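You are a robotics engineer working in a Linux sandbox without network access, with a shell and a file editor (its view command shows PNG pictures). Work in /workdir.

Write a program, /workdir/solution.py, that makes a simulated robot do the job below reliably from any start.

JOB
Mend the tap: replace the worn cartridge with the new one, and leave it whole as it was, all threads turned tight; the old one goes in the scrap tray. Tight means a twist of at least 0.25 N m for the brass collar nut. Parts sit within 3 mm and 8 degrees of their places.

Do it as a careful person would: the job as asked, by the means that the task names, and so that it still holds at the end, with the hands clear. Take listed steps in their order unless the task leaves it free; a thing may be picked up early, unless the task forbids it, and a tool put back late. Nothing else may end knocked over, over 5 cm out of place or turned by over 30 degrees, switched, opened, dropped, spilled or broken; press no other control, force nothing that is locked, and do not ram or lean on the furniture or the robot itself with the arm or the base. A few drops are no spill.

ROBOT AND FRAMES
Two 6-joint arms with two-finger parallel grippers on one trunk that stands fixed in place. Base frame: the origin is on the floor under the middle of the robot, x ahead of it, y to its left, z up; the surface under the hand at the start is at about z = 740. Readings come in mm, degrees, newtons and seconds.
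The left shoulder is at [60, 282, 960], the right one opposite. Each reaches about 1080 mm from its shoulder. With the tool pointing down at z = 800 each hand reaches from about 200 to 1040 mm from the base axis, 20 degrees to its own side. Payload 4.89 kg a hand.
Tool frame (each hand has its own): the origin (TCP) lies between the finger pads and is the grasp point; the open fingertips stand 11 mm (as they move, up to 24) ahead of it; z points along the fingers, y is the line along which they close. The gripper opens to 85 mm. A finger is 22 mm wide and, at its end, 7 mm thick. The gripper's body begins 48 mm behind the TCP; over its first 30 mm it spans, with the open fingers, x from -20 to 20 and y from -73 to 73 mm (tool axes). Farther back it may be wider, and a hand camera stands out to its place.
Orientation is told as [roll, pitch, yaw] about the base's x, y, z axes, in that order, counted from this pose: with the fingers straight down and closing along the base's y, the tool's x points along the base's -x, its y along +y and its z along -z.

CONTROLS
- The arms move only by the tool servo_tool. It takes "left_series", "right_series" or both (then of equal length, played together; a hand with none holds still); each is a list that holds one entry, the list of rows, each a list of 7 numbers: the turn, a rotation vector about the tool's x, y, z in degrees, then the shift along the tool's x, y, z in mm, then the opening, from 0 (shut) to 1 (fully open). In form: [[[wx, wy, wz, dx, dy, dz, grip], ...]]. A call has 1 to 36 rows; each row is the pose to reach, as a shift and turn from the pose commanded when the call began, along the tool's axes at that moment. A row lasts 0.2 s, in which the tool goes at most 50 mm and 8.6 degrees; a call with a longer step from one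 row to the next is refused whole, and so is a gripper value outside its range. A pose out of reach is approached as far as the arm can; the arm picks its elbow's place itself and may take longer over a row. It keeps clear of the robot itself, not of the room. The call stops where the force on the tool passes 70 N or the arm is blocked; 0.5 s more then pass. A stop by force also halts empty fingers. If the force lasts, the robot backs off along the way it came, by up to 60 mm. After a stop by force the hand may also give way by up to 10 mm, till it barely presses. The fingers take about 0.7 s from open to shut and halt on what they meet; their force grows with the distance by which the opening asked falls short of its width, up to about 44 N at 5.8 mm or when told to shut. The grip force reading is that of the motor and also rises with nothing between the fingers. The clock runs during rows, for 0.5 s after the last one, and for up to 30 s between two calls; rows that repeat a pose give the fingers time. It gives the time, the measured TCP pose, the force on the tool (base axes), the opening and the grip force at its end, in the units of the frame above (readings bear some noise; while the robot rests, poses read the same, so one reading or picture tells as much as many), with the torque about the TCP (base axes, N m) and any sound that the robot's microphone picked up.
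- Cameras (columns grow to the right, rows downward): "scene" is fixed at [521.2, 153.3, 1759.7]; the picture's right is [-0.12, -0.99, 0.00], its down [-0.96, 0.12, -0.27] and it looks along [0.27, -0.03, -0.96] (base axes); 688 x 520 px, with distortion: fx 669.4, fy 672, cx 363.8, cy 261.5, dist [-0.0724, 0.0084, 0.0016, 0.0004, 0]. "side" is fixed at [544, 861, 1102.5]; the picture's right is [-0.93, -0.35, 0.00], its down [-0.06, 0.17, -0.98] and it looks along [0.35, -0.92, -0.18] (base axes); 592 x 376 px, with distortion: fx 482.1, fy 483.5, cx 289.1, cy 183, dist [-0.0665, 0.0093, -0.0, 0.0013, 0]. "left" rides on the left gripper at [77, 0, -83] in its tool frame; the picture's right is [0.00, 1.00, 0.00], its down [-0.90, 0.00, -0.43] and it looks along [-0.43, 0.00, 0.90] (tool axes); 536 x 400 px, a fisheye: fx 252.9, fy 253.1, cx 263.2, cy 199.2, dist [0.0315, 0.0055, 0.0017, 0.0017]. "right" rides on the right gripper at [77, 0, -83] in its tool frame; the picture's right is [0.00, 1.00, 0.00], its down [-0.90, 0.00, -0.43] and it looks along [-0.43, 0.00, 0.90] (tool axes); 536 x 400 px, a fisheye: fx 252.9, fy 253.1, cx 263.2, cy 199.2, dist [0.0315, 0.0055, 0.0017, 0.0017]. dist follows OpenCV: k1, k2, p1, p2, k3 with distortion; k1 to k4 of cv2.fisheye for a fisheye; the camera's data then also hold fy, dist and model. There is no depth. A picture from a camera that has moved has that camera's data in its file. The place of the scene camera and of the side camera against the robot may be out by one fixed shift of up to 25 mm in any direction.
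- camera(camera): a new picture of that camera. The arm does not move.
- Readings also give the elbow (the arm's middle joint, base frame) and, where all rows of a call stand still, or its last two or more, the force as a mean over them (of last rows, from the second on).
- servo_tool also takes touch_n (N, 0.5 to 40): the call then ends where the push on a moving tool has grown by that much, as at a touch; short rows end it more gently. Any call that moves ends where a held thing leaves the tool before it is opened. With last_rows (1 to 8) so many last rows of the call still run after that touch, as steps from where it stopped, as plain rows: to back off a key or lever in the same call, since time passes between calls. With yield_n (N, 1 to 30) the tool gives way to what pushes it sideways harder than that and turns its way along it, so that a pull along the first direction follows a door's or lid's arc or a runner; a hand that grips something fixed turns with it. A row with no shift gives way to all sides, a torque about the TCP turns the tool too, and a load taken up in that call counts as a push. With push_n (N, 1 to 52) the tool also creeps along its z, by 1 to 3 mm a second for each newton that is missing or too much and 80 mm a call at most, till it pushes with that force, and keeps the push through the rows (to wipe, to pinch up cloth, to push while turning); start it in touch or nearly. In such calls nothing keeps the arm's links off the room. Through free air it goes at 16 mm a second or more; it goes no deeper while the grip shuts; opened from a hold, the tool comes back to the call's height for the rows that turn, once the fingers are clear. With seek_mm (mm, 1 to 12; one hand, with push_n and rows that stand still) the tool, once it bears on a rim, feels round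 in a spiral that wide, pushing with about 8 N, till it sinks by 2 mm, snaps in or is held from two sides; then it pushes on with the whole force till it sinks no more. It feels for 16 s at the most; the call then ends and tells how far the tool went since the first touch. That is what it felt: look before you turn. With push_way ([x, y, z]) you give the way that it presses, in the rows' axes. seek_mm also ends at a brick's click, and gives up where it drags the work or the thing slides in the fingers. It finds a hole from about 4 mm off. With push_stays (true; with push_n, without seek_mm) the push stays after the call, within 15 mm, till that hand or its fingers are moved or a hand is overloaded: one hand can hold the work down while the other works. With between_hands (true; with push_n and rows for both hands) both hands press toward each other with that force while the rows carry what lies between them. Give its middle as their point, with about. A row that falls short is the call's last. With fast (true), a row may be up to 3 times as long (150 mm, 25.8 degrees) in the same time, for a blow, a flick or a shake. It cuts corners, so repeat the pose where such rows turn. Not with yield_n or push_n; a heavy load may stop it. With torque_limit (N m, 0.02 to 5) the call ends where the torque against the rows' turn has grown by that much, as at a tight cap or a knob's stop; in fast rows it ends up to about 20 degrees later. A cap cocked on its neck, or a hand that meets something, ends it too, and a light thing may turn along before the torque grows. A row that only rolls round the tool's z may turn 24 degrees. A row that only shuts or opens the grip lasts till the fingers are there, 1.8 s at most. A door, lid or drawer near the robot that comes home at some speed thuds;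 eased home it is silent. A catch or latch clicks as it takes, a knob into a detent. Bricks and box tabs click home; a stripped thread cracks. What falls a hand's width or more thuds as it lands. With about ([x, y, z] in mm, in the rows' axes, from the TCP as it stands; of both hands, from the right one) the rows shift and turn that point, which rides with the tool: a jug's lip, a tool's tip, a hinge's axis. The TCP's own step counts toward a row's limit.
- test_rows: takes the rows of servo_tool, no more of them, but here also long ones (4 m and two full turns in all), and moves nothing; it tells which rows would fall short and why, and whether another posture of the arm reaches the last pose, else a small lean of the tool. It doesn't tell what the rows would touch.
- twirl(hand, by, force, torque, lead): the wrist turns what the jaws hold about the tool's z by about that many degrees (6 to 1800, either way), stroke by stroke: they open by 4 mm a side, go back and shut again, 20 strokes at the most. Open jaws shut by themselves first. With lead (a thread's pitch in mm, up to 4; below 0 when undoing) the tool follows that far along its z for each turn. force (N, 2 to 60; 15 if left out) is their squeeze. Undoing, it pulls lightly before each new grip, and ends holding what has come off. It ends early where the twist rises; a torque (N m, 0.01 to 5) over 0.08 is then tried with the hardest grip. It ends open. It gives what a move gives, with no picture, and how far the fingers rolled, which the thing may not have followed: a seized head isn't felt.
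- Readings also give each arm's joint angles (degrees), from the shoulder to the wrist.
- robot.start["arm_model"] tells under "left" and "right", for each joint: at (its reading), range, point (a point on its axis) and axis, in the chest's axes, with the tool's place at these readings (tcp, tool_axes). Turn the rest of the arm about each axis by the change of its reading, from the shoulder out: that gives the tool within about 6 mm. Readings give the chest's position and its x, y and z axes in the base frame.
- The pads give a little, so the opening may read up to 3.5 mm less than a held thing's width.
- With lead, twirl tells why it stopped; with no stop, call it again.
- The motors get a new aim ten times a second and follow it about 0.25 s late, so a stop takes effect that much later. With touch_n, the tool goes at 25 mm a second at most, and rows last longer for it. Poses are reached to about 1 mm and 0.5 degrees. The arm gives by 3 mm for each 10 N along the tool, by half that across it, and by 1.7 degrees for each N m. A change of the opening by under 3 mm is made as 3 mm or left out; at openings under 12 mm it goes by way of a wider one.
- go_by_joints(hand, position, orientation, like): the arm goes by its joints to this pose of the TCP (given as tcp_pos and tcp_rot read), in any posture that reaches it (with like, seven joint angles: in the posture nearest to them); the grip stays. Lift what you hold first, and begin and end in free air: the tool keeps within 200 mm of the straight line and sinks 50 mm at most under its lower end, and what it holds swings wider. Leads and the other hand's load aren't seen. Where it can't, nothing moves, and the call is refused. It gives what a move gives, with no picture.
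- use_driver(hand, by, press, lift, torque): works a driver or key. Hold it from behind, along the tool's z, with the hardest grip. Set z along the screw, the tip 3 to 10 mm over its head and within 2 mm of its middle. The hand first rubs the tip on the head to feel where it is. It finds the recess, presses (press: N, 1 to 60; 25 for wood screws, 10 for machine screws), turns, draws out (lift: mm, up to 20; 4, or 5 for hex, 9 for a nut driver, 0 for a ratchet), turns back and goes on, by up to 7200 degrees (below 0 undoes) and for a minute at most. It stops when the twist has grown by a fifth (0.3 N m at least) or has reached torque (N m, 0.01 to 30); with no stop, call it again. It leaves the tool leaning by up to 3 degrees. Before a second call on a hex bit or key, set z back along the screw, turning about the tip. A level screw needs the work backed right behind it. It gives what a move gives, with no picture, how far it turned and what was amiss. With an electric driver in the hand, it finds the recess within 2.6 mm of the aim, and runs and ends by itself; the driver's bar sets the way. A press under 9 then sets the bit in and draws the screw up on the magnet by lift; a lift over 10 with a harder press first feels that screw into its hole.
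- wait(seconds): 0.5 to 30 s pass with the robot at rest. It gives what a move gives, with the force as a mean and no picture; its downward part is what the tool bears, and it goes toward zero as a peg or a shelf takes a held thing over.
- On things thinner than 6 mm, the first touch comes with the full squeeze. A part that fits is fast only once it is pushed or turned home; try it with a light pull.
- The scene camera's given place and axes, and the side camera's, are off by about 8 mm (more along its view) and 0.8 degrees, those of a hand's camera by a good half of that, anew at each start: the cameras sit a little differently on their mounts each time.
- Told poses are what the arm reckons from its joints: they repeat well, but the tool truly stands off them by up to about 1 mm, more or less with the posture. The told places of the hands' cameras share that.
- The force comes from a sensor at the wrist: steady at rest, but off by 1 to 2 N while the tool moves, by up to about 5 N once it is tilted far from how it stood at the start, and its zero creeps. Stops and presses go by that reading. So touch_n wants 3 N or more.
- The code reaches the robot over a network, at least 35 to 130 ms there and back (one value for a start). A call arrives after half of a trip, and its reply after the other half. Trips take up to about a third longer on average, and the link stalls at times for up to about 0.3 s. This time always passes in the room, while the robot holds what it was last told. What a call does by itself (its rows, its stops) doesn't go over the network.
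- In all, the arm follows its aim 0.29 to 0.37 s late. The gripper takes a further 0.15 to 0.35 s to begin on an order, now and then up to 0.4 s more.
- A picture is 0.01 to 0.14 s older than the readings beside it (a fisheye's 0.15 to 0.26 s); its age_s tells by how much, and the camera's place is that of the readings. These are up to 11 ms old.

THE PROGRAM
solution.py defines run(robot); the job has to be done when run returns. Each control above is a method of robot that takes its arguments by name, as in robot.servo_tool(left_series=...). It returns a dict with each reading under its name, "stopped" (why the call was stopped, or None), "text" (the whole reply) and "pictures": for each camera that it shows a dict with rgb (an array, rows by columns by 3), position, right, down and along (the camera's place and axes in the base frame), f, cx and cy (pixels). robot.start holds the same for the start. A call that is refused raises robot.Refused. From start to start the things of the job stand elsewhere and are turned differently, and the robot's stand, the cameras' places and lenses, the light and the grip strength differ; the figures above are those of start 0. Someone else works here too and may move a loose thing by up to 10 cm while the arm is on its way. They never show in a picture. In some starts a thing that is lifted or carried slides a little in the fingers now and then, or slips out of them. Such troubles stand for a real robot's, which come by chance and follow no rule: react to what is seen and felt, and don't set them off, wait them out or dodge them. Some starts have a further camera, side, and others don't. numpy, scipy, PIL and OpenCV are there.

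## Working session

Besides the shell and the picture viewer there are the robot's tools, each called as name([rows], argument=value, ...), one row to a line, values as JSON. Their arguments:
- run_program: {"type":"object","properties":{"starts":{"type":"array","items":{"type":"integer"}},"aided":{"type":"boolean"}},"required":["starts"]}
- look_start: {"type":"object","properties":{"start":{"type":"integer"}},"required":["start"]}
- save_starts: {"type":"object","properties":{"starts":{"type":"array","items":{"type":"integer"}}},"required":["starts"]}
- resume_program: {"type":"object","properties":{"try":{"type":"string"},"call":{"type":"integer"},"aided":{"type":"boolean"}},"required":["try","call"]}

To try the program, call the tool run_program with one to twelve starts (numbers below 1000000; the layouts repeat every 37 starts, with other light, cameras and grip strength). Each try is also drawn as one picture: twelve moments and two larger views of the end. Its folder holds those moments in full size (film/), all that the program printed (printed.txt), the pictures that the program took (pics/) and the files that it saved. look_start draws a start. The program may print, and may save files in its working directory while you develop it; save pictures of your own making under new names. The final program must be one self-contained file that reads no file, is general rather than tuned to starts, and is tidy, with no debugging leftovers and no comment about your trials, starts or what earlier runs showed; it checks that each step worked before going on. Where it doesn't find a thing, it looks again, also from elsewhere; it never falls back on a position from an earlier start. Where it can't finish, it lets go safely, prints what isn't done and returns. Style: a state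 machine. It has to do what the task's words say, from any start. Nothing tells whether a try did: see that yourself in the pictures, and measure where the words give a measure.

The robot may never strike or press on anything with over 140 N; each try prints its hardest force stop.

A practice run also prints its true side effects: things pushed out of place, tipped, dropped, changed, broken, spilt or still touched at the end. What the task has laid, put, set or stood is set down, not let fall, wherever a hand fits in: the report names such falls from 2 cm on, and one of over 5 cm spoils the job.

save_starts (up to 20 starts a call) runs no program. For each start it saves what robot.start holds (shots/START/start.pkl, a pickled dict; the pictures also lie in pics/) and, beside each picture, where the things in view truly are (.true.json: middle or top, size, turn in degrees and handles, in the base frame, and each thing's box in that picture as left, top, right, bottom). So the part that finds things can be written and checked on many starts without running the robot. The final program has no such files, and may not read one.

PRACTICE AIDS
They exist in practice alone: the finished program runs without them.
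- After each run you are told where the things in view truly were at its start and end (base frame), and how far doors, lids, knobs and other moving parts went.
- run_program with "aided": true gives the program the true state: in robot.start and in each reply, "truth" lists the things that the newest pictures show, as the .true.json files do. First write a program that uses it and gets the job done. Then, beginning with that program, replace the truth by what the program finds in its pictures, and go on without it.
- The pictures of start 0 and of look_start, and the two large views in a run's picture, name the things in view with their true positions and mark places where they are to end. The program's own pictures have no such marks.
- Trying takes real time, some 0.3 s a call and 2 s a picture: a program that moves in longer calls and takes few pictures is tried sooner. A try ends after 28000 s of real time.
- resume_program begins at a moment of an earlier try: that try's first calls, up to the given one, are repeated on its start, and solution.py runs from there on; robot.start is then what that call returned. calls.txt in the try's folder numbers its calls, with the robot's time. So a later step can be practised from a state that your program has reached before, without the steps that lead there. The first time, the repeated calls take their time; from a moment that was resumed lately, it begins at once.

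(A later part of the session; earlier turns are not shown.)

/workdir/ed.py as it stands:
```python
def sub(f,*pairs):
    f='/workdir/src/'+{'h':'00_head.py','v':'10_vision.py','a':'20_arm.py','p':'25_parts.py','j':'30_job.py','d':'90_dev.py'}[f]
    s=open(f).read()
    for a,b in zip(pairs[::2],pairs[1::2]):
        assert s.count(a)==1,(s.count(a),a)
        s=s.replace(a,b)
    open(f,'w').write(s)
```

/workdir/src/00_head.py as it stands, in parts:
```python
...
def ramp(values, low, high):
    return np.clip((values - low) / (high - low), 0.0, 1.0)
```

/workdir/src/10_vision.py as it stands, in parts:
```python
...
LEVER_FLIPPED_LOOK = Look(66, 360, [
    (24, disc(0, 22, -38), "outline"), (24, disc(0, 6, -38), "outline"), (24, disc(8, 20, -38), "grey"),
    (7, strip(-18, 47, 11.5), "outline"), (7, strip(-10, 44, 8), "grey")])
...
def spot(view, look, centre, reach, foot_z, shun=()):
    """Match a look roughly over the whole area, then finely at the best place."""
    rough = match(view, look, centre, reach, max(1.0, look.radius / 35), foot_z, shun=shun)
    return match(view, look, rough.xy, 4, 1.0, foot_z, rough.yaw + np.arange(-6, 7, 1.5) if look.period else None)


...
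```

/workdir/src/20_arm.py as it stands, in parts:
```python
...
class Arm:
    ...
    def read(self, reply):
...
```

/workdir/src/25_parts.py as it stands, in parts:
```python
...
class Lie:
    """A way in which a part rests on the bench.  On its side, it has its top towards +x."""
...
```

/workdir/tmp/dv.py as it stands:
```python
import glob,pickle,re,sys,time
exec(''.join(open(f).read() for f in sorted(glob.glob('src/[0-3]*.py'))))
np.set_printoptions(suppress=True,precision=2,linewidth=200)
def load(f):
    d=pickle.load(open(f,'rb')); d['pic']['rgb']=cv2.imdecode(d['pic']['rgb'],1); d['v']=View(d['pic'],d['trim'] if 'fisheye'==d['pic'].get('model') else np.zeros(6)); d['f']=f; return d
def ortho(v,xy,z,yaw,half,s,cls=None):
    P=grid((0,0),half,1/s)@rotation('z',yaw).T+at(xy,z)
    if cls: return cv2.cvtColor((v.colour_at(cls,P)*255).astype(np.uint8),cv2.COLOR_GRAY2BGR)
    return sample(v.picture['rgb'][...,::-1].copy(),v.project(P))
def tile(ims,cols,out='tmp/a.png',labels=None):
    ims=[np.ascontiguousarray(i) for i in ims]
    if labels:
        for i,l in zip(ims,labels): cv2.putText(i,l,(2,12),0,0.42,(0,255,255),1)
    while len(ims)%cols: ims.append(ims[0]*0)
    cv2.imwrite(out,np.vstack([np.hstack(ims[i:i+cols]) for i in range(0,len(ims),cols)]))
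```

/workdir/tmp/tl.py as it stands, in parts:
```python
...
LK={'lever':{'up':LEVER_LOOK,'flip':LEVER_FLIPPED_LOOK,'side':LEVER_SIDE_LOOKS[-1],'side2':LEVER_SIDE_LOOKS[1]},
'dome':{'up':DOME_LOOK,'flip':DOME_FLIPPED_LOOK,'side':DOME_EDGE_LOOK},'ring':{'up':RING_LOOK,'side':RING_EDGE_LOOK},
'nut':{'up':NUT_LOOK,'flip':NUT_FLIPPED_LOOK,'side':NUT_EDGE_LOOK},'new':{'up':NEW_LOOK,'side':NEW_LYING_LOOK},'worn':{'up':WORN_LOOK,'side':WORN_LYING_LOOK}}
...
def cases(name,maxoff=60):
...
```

```bash
cd /workdir && sed -n 301,600p src/30_job.py; cat src/90_dev.py; cat exp11.py
```

```text
            loose = part.snaps and "snap" not in "".join(arm.sounds[-1:])
            if part.push_fit and -2 < excess < part.entry and (excess > 0.7 or loose):
                arm.press(PUSH)
                excess = self.feel_foot() - part.home_z
        return self.step_done() if abs(excess) < 1.5 else State.CHOOSE

    def recover(self):
        """Work out whether a part that slipped still hangs in the fingers, is back on the tap or has fallen."""
        arm, part = self.arm, self.part
        aloft = length(arm.pose[:2] - self.tap.xy) > 30 and arm.pose[2] > BENCH_Z + part.lie.hold + 35
        if part.place is Place.HAND and aloft and arm.grip(30.0, 27.0):
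            part.true = False
            return State.LAY_DOWN
        part.place, part.xy = Place.BENCH, arm.pose[:2]
        arm.open_to(part.upright.width + 20)
        if arm is self.fitter and length(part.xy - self.tap.xy) < 250 and self.feel_foot() > part.home_z - 2:
            part.place = Place.TAP
            if self.goal is Place.TAP:
                return State.TIGHTEN if part is self.nut else State.CHECK_SEAT
        elif self.goal is Place.TRAY:
            return State.CHECK_SCRAP
        return State.CHOOSE

    def let_go(self):
        if self.arm.held_width:
            self.lay_down()
        return State.WITHDRAW

    def withdraw(self):
        self.arm.open_to(max(self.arm.opening, self.part.lie.width + 10))
        self.arm.park()
        return State.END

    # ------------------------------------------------------------------------ choosing

    def step_done(self):
        self.plan.pop(0)
        self.choices, self.turning_spot = 0, None
        self.arm.sounds.clear()
        return State.CHOOSE

    def use(self, arm):
        if arm is not self.arm:
            self.arm.park()
            self.arm = arm
        return arm

    def user(self):
        """The arm that is to take the part in turn to its goal."""
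        return self.scrapper() if self.goal is Place.TRAY else self.fitter

    def picker(self, xy):
        """The arm that takes the part from a place on the bench: the one that needs it, if it reaches."""
        over = pose_at(xy, BENCH_Z + self.part.upright.height + FINGERTIP + 10)
        if self.user().spare_reach(over) > 0:
            return self.user()
        return max(self.arms, key=lambda arm: arm.spare_reach(over))

    def scrapper(self):
        """The arm that puts the worn cartridge in the tray: the fitter, unless it had to lean far."""
        return min(self.arms, key=lambda arm: (max(-self.tray_pose(arm)[4], 14), arm is not self.fitter))

    def tray_pose(self, arm):
        """The pose, leaning no more than the reach asks for, that sets the worn cartridge in the tray."""
        yaw, lie = arm.azimuth(self.tray.xy), self.worn.lie
        far = arm.spare_reach(pose_at(self.tray.xy, BENCH_Z + lie.hold + 45)) < 0
        xy = self.tray.xy - 15 * (far or lie is not self.worn.upright) * heading(yaw)
        for lean in range(0, 31, 2):
            pose = drawn_back(pose_at(xy, BENCH_Z + 4 + 17.5 * heading(lean)[1], yaw, lean), lie.hold)
            if arm.spare_reach(at_height(pose, pose[2] + 35)) > 0:
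                break
        return pose

    def unwound(self, pose):
        """The same pose with the yaw at which the wrist is least wound."""
        ahead = self.arm.azimuth(pose[:2])
        return np.r_[pose[:5], ahead + wrap(pose[5] - ahead)]

    def obstacles(self):
        """The tap, the tray's rim and the other parts on the bench."""
        tap = self.tap.xy
        found = [Obstacle(tap, tap, 29, 120), Obstacle(tap, tap, 8, 138),
                 Obstacle(tap, tap - 108 * heading(self.tap.yaw), 15, 66, 30)]
        corners = self.tray.xy + turned([(70, 55), (-70, 55), (-70, -55), (70, -55)], self.tray.yaw)
        found += [Obstacle(corners[k - 1], corners[k], 3, 24) for k in range(4)]
        return found + [Obstacle(*part.spine()[[0, -1]], part.radius, part.lie.height + 5)
                        for part in self.parts if part.place is Place.BENCH and part is not self.part]

    def bare_spot(self, arms, room_wanted, from_tap):
        """A spot of bare bench with that much room round it, about that far from the tap, that the arms reach."""
        places = grid(self.tap.xy, 600, 5, BENCH_Z)
        xy = places[..., :2]
        bare = cv2.medianBlur((self.scene.colour_at("bench", places) > 0.5).astype(np.uint8), 3)
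        room = 5 * cv2.distanceTransform(bare, cv2.DIST_L2, 5)
        taken = [(self.tap.xy, from_tap - room_wanted), (self.tray.xy, 130)] + self.taken_spots
        taken += [(part.xy, part.extent + 25) for part in self.parts if part.place is Place.BENCH]
        for centre, radius in taken:
            room = np.minimum(room, length(xy - centre) - radius)
        cost = length(xy - self.tap.xy) + 20 * np.maximum(room_wanted - room, 0) + 80 * np.maximum(50 - room, 0)
        for arm in arms:
            away = length(xy - arm.pivot[:2])
            cost += 5 * np.maximum(abs(away - 620) - 190, 0) + 100 * np.maximum(away - 940 + room_wanted, 0)
        return xy[np.unravel_index(cost.argmin(), cost.shape)]

    def plan_grip(self):
        """Choose twist, lean and opening of the hand: clear of all else, in reach, and as plain as may be."""
        arm, part, obstacles = self.arm, self.part, self.obstacles()

        def cost(choice):
            part.twist, part.lean, margin = choice
            arm.opening = part.lie.width + margin
            pose = self.unwound(part.grip_pose(part.xy, part.yaw))
            hand = hand_points(arm.opening) @ tool_axes(pose).T
            way_in = np.vstack([hand + drawn_back(pose, back)[:3] for back in (0, 12, 24, 40, 70)])
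            room = min(min(thing.distance(way_in), thing.distance(arm.wrist(pose)) - 70) for thing in obstacles)
            wound = max(abs(pose[5] - arm.azimuth(part.xy)),
                        abs(wrap(self.tap.yaw + part.twist - self.fitter.azimuth(self.tap.xy))))
            return (20 * max(0, 10 - room) + 200 * max(0, 3 - room) + 200 * max(0, -arm.spare_reach(pose))
                    + 2 * max(0, wound - 125) + 200 * max(0, wound - 162)
                    + abs(wrap(part.twist)) / 4 + (150 + abs(part.lean)) * bool(part.lean) - margin)

        cost(min(itertools.product(part.lie.twists, (0, -20, 20, -35, 35, -50), (22, 12)), key=cost))
        return self.unwound(part.grip_pose(part.xy, part.yaw))

    # ------------------------------------------------------------------------ handling

    def feel_foot(self):
        """Touch the top of the part on the tap with the fingertips; gives the height of its foot."""
        arm, part = self.arm, self.part
        above = part.upright.height + FINGERTIP
        arm.travel(pose_at(self.tap.xy, TRAVEL_Z + 10 * (part is self.new), self.tap.yaw))
        arm.settle()
        arm.open_to(part.feeler)
        return arm.feel_down(BENCH_Z + part.seat + above - 6) - above

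    def straddle(self, foot_z):
        """Bring the open fingers from the top of the part on the tap down to either side of it."""
        arm, lie = self.arm, self.part.upright
        arm.rise(3)
        arm.open_to(lie.width + 20)
        arm.feel_down(foot_z + lie.hold, 8.0, 5.0)

    def unscrew(self):
        """Turn the gripped nut back under a light pull until it comes away; tells whether it did."""
        arm, z, width = self.arm, self.arm.aim[2], self.nut.upright.width
        middle = arm.azimuth(self.tap.xy)
        for _ in range(8):
            z += NUT_PITCH * (middle + STROKE / 2 - arm.aim[5]) / 360
            arm.move(pose_at(self.tap.xy, z + 2, middle + STROKE / 2), turn=20.0, torque_limit=2.5)
            if arm.move(at_height(arm.aim, z + 10), 2.0, touch_n=12):
                return True
            arm.open_to(width + 12)
            arm.move(pose_at(self.tap.xy, z, middle - STROKE / 2), turn=20.0)
            if not arm.grip(width):
                break
        return False

    def approach(self, pose, gap):
        """Come down from the travel height, at the last along the fingers, to that far short of a pose."""
        arm = self.arm
        entry = arm.nearest(drawn_back(pose, 70))
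        arm.travel(at_height(entry, TRAVEL_Z))
        arm.settle()
        arm.go(steps(arm.aim, entry, 5.0), touch_n=10)
        arm.go(steps(entry, arm.nearest(drawn_back(pose, gap)), 5.0), touch_n=10)

    def lift_out(self):
        """Lift the gripped part a little, drawing it out from under the spout or away from the tap first."""
        arm, part = self.arm, self.part
        body, _, spout = self.obstacles()[:3]
        spine = part.xy + np.linspace(*part.lie.spine, 9)[:, None] * heading(part.yaw)
        shifts = [distance * heading(yaw) for distance in range(0, 150, 5) for yaw in range(0, 360, 15)]
        shift = next(shift for shift in shifts
                     if min(body.beside(spine + shift).min(), spout.beside(spine + shift).min()) > part.radius + 5)
        if shift.any():
            arm.move(arm.aim + np.r_[shift, 2, np.zeros(3)], 5.0, touch_n=15)
        arm.rise(15, 5.0)

    def carry(self, goal):
        """Take the held part over a pose, no higher than it has to go over the tap and the things on the bench."""
        arm, part = self.arm, self.part
        low = BENCH_Z + 85 + part.lie.hold + abs(part.lean)

        def raised(pose):
            clear = length(pose[:2] - self.tap.xy) - part.extent - 55
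            return arm.nearest(at_height(pose, min(max(TRAVEL_Z - clear, low), TRAVEL_Z)))

        start, end = raised(arm.aim), raised(goal)
        arm.go(steps(arm.aim, start, 20.0) + [start] + [raised(pose) for pose in steps(start, end, 20.0)])

    def set_down(self, pose):
        """Lower the held part until it rests, and let go if that is at about this pose; tells whether it was."""
        arm, part = self.arm, self.part
        if not arm.move(arm.nearest(at_height(pose, pose[2] + 21)), 5.0, touch_n=6):
            return False
        arm.feel_down(pose[2] - 10, 4.0)
        arm.open_to(part.lie.width + 20)
        part.place = Place.BENCH
        arm.move(arm.nearest(drawn_back(arm.aim, 35)))
        return True

    # ------------------------------------------------------------------------ finding

    def look_over_bench(self):
        for arm in self.arms:
            arm.park()
        return View(self.robot.camera(camera="scene")["pictures"]["scene"])

    def find_tray(self):
        """Look at the tray, past what the hand holds; if it has gone, look over the whole bench for it."""
        arm = self.arm
        for _ in range(3):
            aside = heading(arm.azimuth(self.tray.xy) + 90) * (110 if arm.held_width else 0)
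            view = arm.look_down_at(self.tray.xy + aside)
            seen = match(view, TRAY_LOOK, self.tray.xy, 160, 3, BENCH_Z)
            if seen.score > 0.5:
                self.tray = seen
                return view
            scene = self.look_over_bench()
            scene.position = self.scene.position
            self.tray = match(scene, TRAY_LOOK, self.tap.xy, 700, 6, BENCH_Z)
        raise Stuck("the scrap tray is not to be found")

    def in_tray(self, view, colour):
        """The share of the tray's floor that shows a colour."""
        floor = grid((0, 0), 60, 2)[8:-8] @ rotation("z", self.tray.yaw).T + at(self.tray.xy, BENCH_Z + 20)
        return view.colour_at(colour, floor).mean()

    def likely_places(self):
        """Where to look for the part: where it was, where the bench has changed, and round the tap."""
        yield self.part.xy
        scene = self.look_over_bench()
        scene.position = self.scene.position
        places = grid(self.tap.xy, 700, 3, BENCH_Z + 15)
        covered = (self.scene.colour_at("bench", places) > 0.6) & (scene.colour_at("bench", places) < 0.4)
        count, labels = cv2.connectedComponents((cv2.blur(covered.astype(np.float32), (9, 9)) > 0.25).astype(np.uint8))
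        blobs = [places[labels == label].mean(axis=0)[:2] for label in range(1, count)]
        unknown = [xy for xy in blobs if all(length(xy - known) > 40 for known, _ in self.known_places())]
        yield from sorted(unknown, key=lambda xy: length(xy - self.part.xy))[:6]
        yield from (self.tap.xy + 110 * heading(self.tap.yaw + yaw) for yaw in (-140, -50, 50, 140))
        yield self.tray.xy

    def known_places(self):
        others = [part for part in self.parts if part.place in (Place.BENCH, Place.TRAY) and part is not self.part]
        return [(self.tap.xy, 40)] + [(part.xy, 20) for part in others]

    def look_for_part(self, xy):
        """The best sighting of the part about a place, with the way it lies and the view that shows it."""
        for _ in range(3):
            arm = self.use(self.picker(xy))
            far = arm.spare_reach(pose_at(xy, TRAVEL_Z)) < CAMERA_ARM
            view = arm.look_down_at(xy, arm.azimuth(xy) + 130 * far)
            seen, lie = max(((spot(view, lie.look, xy, 140, BENCH_Z, self.known_places()), lie)
                             for lie in self.part.lies), key=lambda found: found[0].score)
            if seen.score < 0.45 or length(seen.xy - xy) < 20:
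                break
            xy = seen.xy
        return seen, lie, view

    def measure(self, view, seen):
        """Sharpen the place and yaw of the upright part, and judge whether they can be trusted."""
        part = self.part
        traced = trace_upright(view, part.edges, seen, BENCH_Z)
        part.xy, trust = traced.xy, 1.0
        if part is self.lever:
            part.yaw = traced.yaw
        if part is self.new:
            lug = lug_sighting(view, part.xy)
            part.yaw, trust = lug.yaw, lug.score
        beside_plate = np.max(abs(turned(part.xy - self.tap.xy, -self.tap.yaw)) - [55, 70]) > part.radius - 3
        part.true = beside_plate and trust > 0.6 or self.choices > 8

    def trim_camera(self):
        """Trim the camera of the helping arm on the part, seen from three sides."""
        arm, part = self.arm, self.part
        views = [arm.look_down_at(part.xy, arm.azimuth(part.xy) + turn) for turn in (-110, 110, 0)]
        marks = [at(spot(view, part.lie.look, part.xy, 30, BENCH_Z).xy, BENCH_Z + part.lie.height / 2) for view in views]
        arm.trim, part.xy, _ = fit_trim(views, marks)


def run(robot):
    Repair(robot).run()


# ======================================================================= DEV ONLY
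import pickle, time, sys
np.set_printoptions(suppress=True, precision=2, linewidth=200)
_DEV = {'job': None, 'n': 0, 'truth': [], 'state': '', 'log': open('log.txt', 'w')}
_NAMES = {'lever': 'chrome tap lever', 'dome cover': 'chrome dome cover', 'stop ring': 'red stop ring', 'collar nut': 'brass collar nut', 'worn cartridge': 'worn cartridge', 'new cartridge': 'new cartridge'}
def L(*a):
    print(*a, file=_DEV['log'], flush=True)
def _true(part):
    for t in _DEV['truth']:
        if t['name'] == _NAMES[part.name]:
            yaw = t['yaw'] + 90; c = np.array(t['centre'][:2], float)
            c = c + heading(yaw) * {'lever': 31.5, 'worn cartridge': 1.5, 'new cartridge': 1.5}.get(part.name, 0)
            return c, t['foot_top_z'][0], wrap(yaw), t['tilt']
class _Proxy:
    def __init__(s, r): s.r = r; s.start = r.start; s.Refused = r.Refused; s.last = None
    def __getattr__(s, name):
        def call(**kw):
            _DEV['n'] += 1
            o = getattr(s.r, name)(**kw); job = _DEV['job']
            if 'truth' in o: _DEV['truth'] = o['truth']
            side = kw.get('hand') or kw.get('camera') or ('left' if 'left_series' in kw else 'right')
            f = sys._getframe(1); who = []
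            while f and len(who) < 8:
                if f.f_code.co_name not in ('play', 'move', 'follow', 'go', '<listcomp>', '<genexpr>', 'wrapped', 'run', '<module>') and f.f_code.co_filename == call.__code__.co_filename: who.append(f.f_code.co_name)
                f = f.f_back
            tr = _true(job.part)
            if name == 'camera':
                who += ['dev', 'dev']; p = dict(o['pictures'][side]); tag = '%03d_%s_%s' % (_DEV['n'], who[1] if who[0] == 'look' and who[1] != 'look_down_at' else who[min(2, len(who) - 1)], job.part.name.split()[0])
                p['rgb'] = cv2.imencode('.png', p['rgb'])[1]
                pickle.dump(dict(pic=p, pose=job.arm.pose, trim=job.arm.trim, truth=o.get('truth'), tr=tr, twist=job.part.twist, xy=job.part.xy, tap=getattr(job, 'tap', None) and (job.tap.xy, job.tap.yaw)), open(tag + '.pkl', 'wb'))
                L('   PIC', tag, tr or ''); return o
            p = np.array(o[side + '_tcp_pos']); r = np.array(o[side + '_tcp_rot'])
            rel = ''
            if tr:
                d = tr[0] - p[:2]; rel = '| part x%.1f y%.1f h%.1f yaw%.0f tilt%d foot%d' % (d @ heading(r[2]), d @ heading(r[2] + 90), p[2] - tr[1], wrap(tr[2] - r[2]), tr[3], tr[1])
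            ex = {k: v for k, v in o.items() if not k.startswith(('left', 'right', 'chest', 'text', 'truth', 'pictures', 'stopped', 'time'))}
            g = {k: v for k, v in kw.items() if k in ('touch_n', 'torque_limit', 'push_n', 'by')}
            L('%3d t%.0f %s %s' % (_DEV['n'], o['time'], side[0], '<'.join(who[:2])), g or '', p.round(1), r.round(1), 'F', np.round(o[side + '_ft_force'], 0).astype(int), 'Tz', o[side + '_torque'][2], 'w', o[side + '_width'], rel, (o.get('stopped') or '').replace('the force on the tool changed by as much as was asked', 'TOUCH').split('; the commanded')[0][:150], ex or '')
            return o
        return call
def _wrapf(name):
    f = globals()[name]
    def wrapped(*a, **k):
        r = f(*a, **k)
        if sys._getframe(1).f_code.co_name == 'spot': return r
        L('     ', name, [n for n, v in globals().items() if len(a) > 1 and v is a[1]], r); return r
    globals()[name] = wrapped
for _n in ('match', 'spot', 'trace_upright', 'lug_sighting', 'fit_trim'):
    if _n in globals(): _wrapf(_n)
def _wrapm(name, state):
    f = getattr(Repair, name)
    def wrapped(s, *a, **k):
        if state and name != 'choose':
            L('==', name.upper(), s.part.name); _DEV['state'] += ' ' + name + ('(%s)' % s.part.name.split()[0] if name in ('take_off', 'find') else '')
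        r = f(s, *a, **k)
        if not state: L('     ', name, r)
        if name == 'gauge': L('   TAP', s.tap)
        if name in ('take_off', 'pick_up') and s.arm.held_width and DEV_PICS: s.arm.look()
        return r
    setattr(Repair, name, wrapped)
for _s in State:
    if _s is not State.END: _wrapm(_s.name.lower(), True)
for _n in ('feel_foot', 'plan_grip', 'bare_spot', 'in_tray'):
    if hasattr(Repair, _n): _wrapm(_n, False)
DEV_PICS = False
def run(robot):
    t0 = time.time()
    job = _DEV['job'] = Repair(_Proxy(robot))
    try: job.run()
    finally: L('STATES', _DEV['state']); print('real %.0f' % (time.time() - t0))

def run(robot):
    job=_DEV['job']=Repair(_Proxy(robot)); job.survey(); job.gauge(); arm=job.arm
    def tell(w): tr=_true(job.part); L('EXP',job.part.name.split()[0],w,tr and ('tilt',tr[3],'foot',tr[1]),'lie',job.part.lies.index(job.part.lie),_DEV['n'])
    def right(part):
        for _ in range(5):
            st=job.find(); tell('found '+st.name)
            if part.lie is part.upright: return
            if st is State.STAND_UP: job.stand_up()
            else:
                job.pick_up()
                if part.place is Place.HAND: job.lay_down()
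    for part in job.parts:
      try:
        job.part=part; job.goal=Place.TAP; job.choices=1
        if part is job.worn: continue
        if part is job.new:
            job.find(); job.pick_up()
        else: job.take_off()
        xy=job.turning_spot=job.bare_spot([job.arm],150,330); yaw=job.arm.azimuth(xy)+math.copysign(90,-job.arm.pivot[1])
        up=part.upright
        if part in (job.lever,job.new): yaw+=180
        pose=job.unwound(part.grip_pose(xy,yaw)); job.carry(pose); job.set_down(pose); part.xy,part.yaw=xy,yaw
        def knock(turns,width,shift=0,turn=0):
            part.xy=part.xy+shift*heading(part.yaw); part.yaw+=turn
            part.lie=Lie(up.look,up.height,width,up.hold,turns=turns); job.stand_up(); part.lie=up
        if part is job.lever:
            knock(((0,19,60),(9,60,15)),24.5,-38,180); right(part)
        elif part is job.new:
            knock(((0,16,17.5),),35); right(part)
        else:
            r=up.width/2
            knock(((0,15,r),),up.width); right(part)
            if part is not job.ring:
                part.yaw=yaw; knock(part.lies[1].turns,up.width); right(part)
        job.pick_up(); job.goal=Place.BENCH; job.lay_down()
      except (Dropped,Blocked,Stuck) as e:
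        tell('EXC '+repr(e)); job.arm.open_to(80); part.place=Place.BENCH; part.xy=job.arm.pose[:2]
    job.arm.park()
```

```bash
cd /workdir && cat tmp/tl.py tmp/gl.py tmp/t_scene.py lg ln; ls runs | head -100; nproc; free -g
```

```text
exec(open('tmp/dv.py').read())
import os,collections
LK={'lever':{'up':LEVER_LOOK,'flip':LEVER_FLIPPED_LOOK,'side':LEVER_SIDE_LOOKS[-1],'side2':LEVER_SIDE_LOOKS[1]},
'dome':{'up':DOME_LOOK,'flip':DOME_FLIPPED_LOOK,'side':DOME_EDGE_LOOK},'ring':{'up':RING_LOOK,'side':RING_EDGE_LOOK},
'nut':{'up':NUT_LOOK,'flip':NUT_FLIPPED_LOOK,'side':NUT_EDGE_LOOK},'new':{'up':NEW_LOOK,'side':NEW_LYING_LOOK},'worn':{'up':WORN_LOOK,'side':WORN_LYING_LOOK}}
def index():
    old=pickle.load(open('tmp/idx.pkl','rb')) if os.path.exists('tmp/idx.pkl') else {}
    for f in sorted(glob.glob('runs/0[1-9][0-9]_*/*.pkl')):
        if f in old or int(f[5:8])<13: continue
        d=pickle.load(open(f,'rb')); old[f]=(d['pic'].get('model'),np.array(d['pic']['position']),d['truth'])
    pickle.dump(old,open('tmp/idx.pkl','wb')); return {f:v for f,v in old.items() if os.path.exists(f)}
def cases(name,maxoff=60):
    seen={}
    for f,(model,pos,truth) in index().items():
        if model!='fisheye' or not 990<pos[2]<1030: continue
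        for t in truth or []:
            if name in t['name'] and 720<t['foot_top_z'][0]<750:
                off=length(pos[:2]-t['centre'][:2]); key=(f.split('/')[1],tuple(np.round(np.array(t['centre'][:2])/8)),t['tilt']//20)
                if off<maxoff and (key not in seen or off<seen[key][2]): seen[key]=(f,t,off)
    return sorted(seen.values(),key=lambda c:(c[1]['tilt']>45,c[1]['tilt']>135,c[0]))
if __name__=='__main__':
  for name in sys.argv[1:]:
    R=collections.defaultdict(list); FA=collections.defaultdict(list)
    for f,t,off in cases(name):
        d=load(f); c=np.array(t['centre'][:2]); tl='up' if t['tilt']<45 else 'side' if t['tilt']<135 else 'flip'
        for k,lk in LK[name].items():
            s=spot(d['v'],lk,c,40,740); R[tl,k].append((round(s.score,2),f.split('/')[1].replace('_start',':')))
            s=spot(d['v'],lk,c,150,740,shun=[(c,65),(d['tap'][0],40)]); FA[k].append((round(s.score,2),f.split('/')[1].replace('_start',':'),tuple(map(int,(s.xy-d['tap'][0])@rotation('z',d['tap'][1])[:2,:2]))))
    for (tl,k),v in R.items():
        v.sort(); print(name,'true',tl,'as',k,len(v),'min',v[0],'med',v[len(v)//2][0],'max',v[-1])
    for k,v in FA.items(): v.sort(); print(name,'  false',k,v[::-1][:3])
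exec(open('tmp/dv.py').read())
R=[]
for f in sorted(glob.glob('runs/01[456]_*/0[01]*_lever.pkl')):
    if int(f.split('/')[2][:3])>20: continue
    d=load(f)
    if d['pic'].get('model')!='fisheye' or not d['tr']: continue
    s=match(d['v'],LEVER_LOOK,d['tr'][0],18,0.7,861,[d['tr'][2]]); R.append((s.score,f,ortho(d['v'],s.xy,884,s.yaw,26,3),ortho(d['v'],s.xy,884,s.yaw,26,3,'red')//2+ortho(d['v'],s.xy,884,s.yaw,26,3,'blue')*np.array([1,0,0],np.uint8)))
R.sort(key=lambda r:r[0]); print(len(R),[round(r[0],2) for r in R[:24]])
tile([r[2] for r in R[:8]]+[r[3] for r in R[:8]],8,labels=[r[1][5:20] for r in R[:8]])
exec(open('src/00_head.py').read()+open('src/10_vision.py').read())
import pickle,json,glob,time
def truth(s):
    th={}
    for f in glob.glob(f'shots/{s%37}/pics/*.true.json'):
        for t in json.load(open(f))['things']: th[t['name']]=t
    return th
if __name__=='__main__':
  for s in range(37):
    P=pickle.load(open(f'shots/{s}/start.pkl','rb'))['pictures']; th=truth(s)
    v=View(P['scene']); t0=time.time(); out=f'{s:2d}'
    for nm,look,tr,step in (('tap',TAP_LOOK,th['chrome dome cover'],5),('tray',TRAY_LOOK,th['scrap tray inside'],6),('new',NEW_LOOK,th['new cartridge'],2.5)):
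        c=np.array(tr.get('centre',tr.get('top'))[:2])
        m=match(v,look,np.array([700,0]),650,step,740)
        m2=match(v,look,np.array([700,0]),650,step,740,shun=[(c,90)])
        out+=f' | {nm} d={np.round(m.xy-c).astype(int)} dy={wrap(m.yaw-tr["yaw"]-(90 if nm=="tap" else 0),look.period or 1):.0f} {m.score:.2f}/{m2.score:.2f}'
    print(out,'%.1fs'%(time.time()-t0))
#!/bin/bash
# lg dir from-pattern nlines [grep -v pattern]
awk -v p="$2" '$0~p{f=1} f' runs/$1/log.txt | grep -v "${4:- look\|settle\|PIC\|travel<}" | sed 's/np.float64//g; s/array//g; s/Sighting//; s/stopped in row [0-9]* (\w* hand): //; s/\(\.[0-9][0-9]\)[0-9]\+/\1/g; s/  */ /g' | cut -c1-${W:-230} | head -$3
#!/bin/bash
# ln dir from to [grep -v]
awk -v a=$2 -v b=$3 '$1+0>=a&&$2~/^t[0-9]/{f=1} $1+0>b&&$2~/^t[0-9]/{exit} f' runs/$1/log.txt | grep -v "${4:- look\|settle\|PIC\|travel<\|approach<}" | sed "s/np.float64//g; s/array//g; s/Sighting//; s/stopped in row [0-9]* (\w* hand): //; s/\(\.[0-9][0-9]\)[0-9]\+/\1/g; s/{'touch_n[^}]*}//; s/ t[0-9]* [lr] / /; s/Tz [-0-9.]* //; s/| part/|/; s/  */ /g" | cut -c1-${W:-190}
003_start0
004_start0
005_start0
006_start0
007_start0
008_start0
009_start3
010_start3
011_start12
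011_start49
011_start86
012_start0
012_start1
012_start12
012_start3
013_start0
013_start1
013_start12
013_start3
014_start11
014_start14
014_start18
014_start23
014_start26
014_start29
014_start31
014_start34
014_start36
014_start5
014_start6
014_start7
015_start10
015_start11
015_start13
015_start15
015_start16
015_start17
015_start2
015_start23
015_start4
015_start5
015_start8
015_start9
016_start0
016_start11
016_start18
016_start23
016_start26
016_start29
016_start3
016_start31
016_start34
016_start36
016_start6
016_start7
017_start12
017_start13
017_start3
017_start34
2
               total        used        free      shared  buff/cache   available
Mem:               3           0           3           0           0           3
Swap:              0           0           0
```

```bash
cd /workdir && cat tmp/dv.py; sed -i 's/runs\/01\[456\]_/runs\/01[4567]_/' tmp/gl.py; sed -i "s/ortho(d\['v'\],s.xy,884,s.yaw,26,3,'red')\/\/2+ortho(d\['v'\],s.xy,884,s.yaw,26,3,'blue')/ortho(d['v'],s.xy,884,s.yaw,26,3,'red dot')\/\/2+ortho(d['v'],s.xy,884,s.yaw,26,3,'blue dot')/" tmp/gl.py; time python3 tmp/gl.py
```

```text
import glob,pickle,re,sys,time
exec(''.join(open(f).read() for f in sorted(glob.glob('src/[0-3]*.py'))))
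np.set_printoptions(suppress=True,precision=2,linewidth=200)
def load(f):
    d=pickle.load(open(f,'rb')); d['pic']['rgb']=cv2.imdecode(d['pic']['rgb'],1); d['v']=View(d['pic'],d['trim'] if 'fisheye'==d['pic'].get('model') else np.zeros(6)); d['f']=f; return d
def ortho(v,xy,z,yaw,half,s,cls=None):
    P=grid((0,0),half,1/s)@rotation('z',yaw).T+at(xy,z)
    if cls: return cv2.cvtColor((v.colour_at(cls,P)*255).astype(np.uint8),cv2.COLOR_GRAY2BGR)
    return sample(v.picture['rgb'][...,::-1].copy(),v.project(P))
def tile(ims,cols,out='tmp/a.png',labels=None):
    ims=[np.ascontiguousarray(i) for i in ims]
    if labels:
        for i,l in zip(ims,labels): cv2.putText(i,l,(2,12),0,0.42,(0,255,255),1)
    while len(ims)%cols: ims.append(ims[0]*0)
    cv2.imwrite(out,np.vstack([np.hstack(ims[i:i+cols]) for i in range(0,len(ims),cols)]))
192 [0.18, 0.2, 0.2, 0.21, 0.26, 0.28, 0.3, 0.3, 0.33, 0.33, 0.33, 0.36, 0.47, 0.49, 0.49, 0.49, 0.49, 0.5, 0.5, 0.53, 0.54, 0.55, 0.56, 0.56]
real	0m8.550s
user	0m7.931s
sys	0m0.461s
```

View /workdir/tmp/a.png

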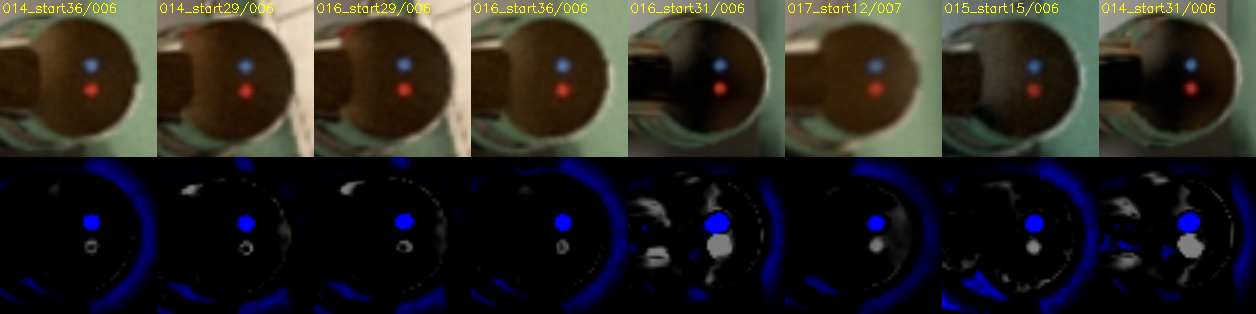

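```bash
cd /workdir && python3 - <<'E'
from ed import sub
sub('v',"    tint = redness - blueness\n","    tint = np.log((red + 0.4) / (blue + 0.4))\n",
 'ramp(tint, 0.05, 0.25) * ramp(redness, 0.3, 0.5) * ramp(blueness, -0.5, -0.25)','ramp(tint, 0.04, 0.18) * ramp(redness, 0.3, 0.5)',
 'ramp(-tint, 0.05, 0.25)','ramp(-tint, 0.04, 0.18)')
sub('p',"Lie(LEVER_FLIPPED_LOOK, 25, 24.5, 24.5","Lie(LEVER_FLIPPED_LOOK, 25, 27, 24.5")
E
sed -i 's/(9,60,15)),24.5,-38/(9,60,15)),27,-38/' exp11.py; time python3 tmp/gl.py
```

```text
192 [0.75, 0.75, 0.79, 0.8, 0.8, 0.81, 0.82, 0.82, 0.82, 0.82, 0.83, 0.83, 0.83, 0.83, 0.88, 0.88, 0.89, 0.89, 0.9, 0.9, 0.9, 0.9, 0.9, 0.9]
real	0m8.490s
user	0m8.192s
sys	0m0.289s
```

View /workdir/tmp/a.png

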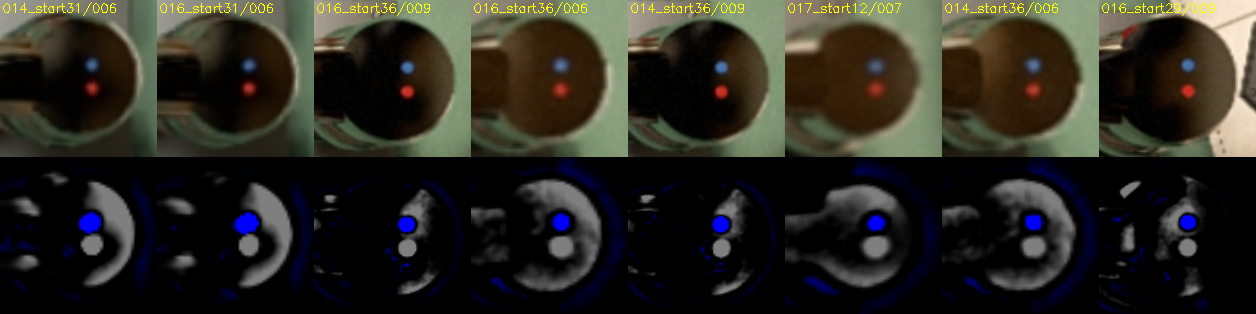

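```bash
cd /workdir && (python3 tmp/tl.py lever dome ring > tmp/tl1.txt 2>&1 &) ; sleep 20; python3 tmp/tl.py nut new worn > tmp/tl2.txt 2>&1; sleep 100; cat tmp/tl2.txt tmp/tl1.txt
```

```text
nut true up as up 28 min (0.86, '013:12') med 1.06 max (1.1, '016:0')
nut true up as flip 28 min (0.74, '013:12') med 0.86 max (0.92, '017:34')
nut true up as side 28 min (0.59, '013:3') med 0.61 max (0.64, '016:0')
nut true side as up 3 min (0.35, '017:34') med 0.39 max (0.5, '017:12')
nut true side as flip 3 min (0.23, '015:11') med 0.25 max (0.44, '017:12')
nut true side as side 3 min (0.96, '017:34') med 0.99 max (0.99, '017:12')
nut true flip as up 4 min (0.71, '017:12') med 0.83 max (0.89, '017:34')
nut true flip as flip 4 min (0.87, '017:12') med 1.1 max (1.16, '015:13')
nut true flip as side 4 min (0.59, '017:12') med 0.61 max (0.65, '017:12')
nut   false up [(0.46, '015:11', (17, 41)), (0.32, '016:34', (-143, 110)), (0.32, '016:3', (62, 174))]
nut   false flip [(0.46, '015:11', (4, 36)), (0.3, '014:18', (48, -336)), (0.24, '017:12', (-159, -40))]
nut   false side [(0.79, '015:11', (15, 34)), (0.67, '015:8', (13, -41)), (0.64, '017:12', (-156, -39))]
new true up as up 46 min (0.58, '015:16') med 0.76 max (0.86, '016:26')
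new true up as side 46 min (0.25, '017:12') med 0.39 max (0.64, '016:31')
new true side as up 4 min (0.26, '017:12') med 0.61 max (0.62, '017:34')
new true side as side 4 min (0.57, '017:12') med 1.0 max (1.0, '017:34')
new   false up [(0.33, '014:5', (42, -7)), (0.26, '016:11', (-22, -87)), (0.12, '017:3', (-254, -206))]
new   false side [(0.53, '016:11', (-67, -12)), (0.31, '014:5', (39, 9)), (0.25, '016:6', (-81, 157))]
worn true up as up 12 min (0.77, '013:1') med 0.81 max (0.95, '014:14')
worn true up as side 12 min (0.27, '014:36') med 0.31 max (0.4, '014:5')
worn true side as up 3 min (0.64, '015:13') med 0.67 max (0.71, '015:8')
worn true side as side 3 min (0.79, '015:8') med 0.81 max (0.81, '015:13')
worn   false up [(0.86, '016:18', (-172, -234)), (0.86, '014:18', (-168, -239)), (0.55, '015:11', (96, -36))]
worn   false side [(0.69, '016:26', (-85, 12)), (0.62, '015:11', (4, 38)), (0.61, '013:1', (-93, 21))]
```

```bash
cd /workdir && sleep 120; cat tmp/tl1.txt; pgrep -f tl.py
```

```text
4475
```

```bash
cd /workdir && while pgrep -f "tmp/tl.py" >/dev/null; do sleep 5; done; cat tmp/tl1.txt
```

```text
lever true up as up 26 min (0.88, '013:12') med 0.93 max (0.95, '016:34')
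lever true up as flip 26 min (0.29, '017:3') med 0.4 max (0.45, '013:3')
lever true up as side 26 min (0.28, '017:3') med 0.4 max (0.5, '014:14')
lever true up as side2 26 min (0.31, '013:12') med 0.4 max (0.5, '014:18')
lever true side as up 4 min (0.15, '015:11') med 0.33 max (0.33, '017:34')
lever true side as flip 4 min (0.08, '017:13') med 0.25 max (0.27, '015:11')
lever true side as side 4 min (0.09, '017:34') med 0.3 max (0.38, '015:11')
lever true side as side2 4 min (0.09, '017:34') med 0.29 max (0.66, '015:11')
lever true flip as up 13 min (0.04, '015:4') med 0.31 max (0.63, '017:12')
lever true flip as flip 13 min (0.09, '017:12') med 0.77 max (1.05, '017:13')
lever true flip as side 13 min (0.24, '015:17') med 0.29 max (0.41, '015:13')
lever true flip as side2 13 min (0.18, '017:12') med 0.3 max (0.38, '015:13')
lever   false up [(0.56, '015:15', (-86, 217)), (0.54, '015:17', (-52, -239)), (0.49, '015:2', (-68, -213))]
lever   false flip [(0.44, '014:36', (-1, 60)), (0.43, '016:6', (-1, 61)), (0.43, '016:36', (-2, 60))]
lever   false side [(0.39, '017:12', (-170, -272)), (0.39, '014:14', (-375, 198)), (0.34, '017:13', (180, 480))]
lever   false side2 [(0.41, '017:34', (-90, 318)), (0.39, '017:12', (-159, -265)), (0.34, '017:13', (175, 484))]
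dome true up as up 37 min (0.71, '017:12') med 0.94 max (0.97, '016:3')
dome true up as flip 37 min (0.53, '017:3') med 0.59 max (0.72, '017:12')
dome true up as side 37 min (0.47, '014:31') med 0.55 max (0.63, '017:12')
dome true flip as up 11 min (0.68, '015:17') med 0.77 max (0.79, '017:13')
dome true flip as flip 11 min (0.86, '017:34') med 0.94 max (0.98, '015:11')
dome true flip as side 11 min (0.59, '015:11') med 0.64 max (0.66, '017:13')
dome   false up [(0.65, '013:3', (192, 132)), (0.63, '016:3', (193, 132)), (0.59, '013:0', (-173, -30))]
dome   false flip [(0.4, '017:34', (-284, 226)), (0.38, '017:34', (-285, 227)), (0.38, '017:12', (-160, -48))]
dome   false side [(0.68, '017:3', (-195, -93)), (0.65, '017:13', (74, 393)), (0.63, '016:34', (-79, 289))]
ring true up as up 23 min (0.73, '013:12') med 1.15 max (1.17, '016:34')
ring true up as side 23 min (0.48, '013:12') med 0.6 max (0.63, '016:23')
ring true side as up 3 min (0.31, '017:13') med 0.33 max (0.57, '017:12')
ring true side as side 3 min (0.76, '017:12') med 1.05 max (1.06, '017:13')
ring true flip as up 3 min (1.04, '015:11') med 1.15 max (1.15, '015:8')
ring true flip as side 3 min (0.63, '015:13') med 0.64 max (0.68, '015:11')
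ring   false up [(0.62, '014:14', (-137, -109)), (0.59, '016:3', (4, -278)), (0.58, '016:26', (-224, -6))]
ring   false side [(0.69, '013:12', (-153, -299)), (0.67, '016:26', (-185, -9)), (0.47, '016:3', (-15, -258))]
```

```bash
cd /workdir && cat > tmp/fm.py <<'E'
exec(open('tmp/tl.py').read().split("if __name__")[0])
ims=[];lab=[]
for spec in sys.argv[1:]:
    name,k,run=spec.split(',')
    best=None
    for f,t,off in cases(name):
        if f.split('/')[1].replace('_start',':')!=run: continue
        d=load(f); c=np.array(t['centre'][:2])
        s=spot(d['v'],LK[name][k],c,150,740,shun=[(c,65),(d['tap'][0],40)])
        if best is None or s.score>best[0].score: best=(s,d)
    s,d=best
    ims.append(ortho(d['v'],s.xy,770,0,80,2)); lab.append(spec+' %.2f'%s.score)
tile(ims,4,labels=lab)
E
python3 tmp/fm.py worn,up,016:18 worn,side,016:26 nut,side,015:11 dome,up,013:3 dome,side,017:3 dome,side,016:34 ring,up,014:14 ring,side,013:12 lever,up,015:15 ring,side,016:26 dome,up,013:0 nut,side,015:8
```

```text
(no output)
```

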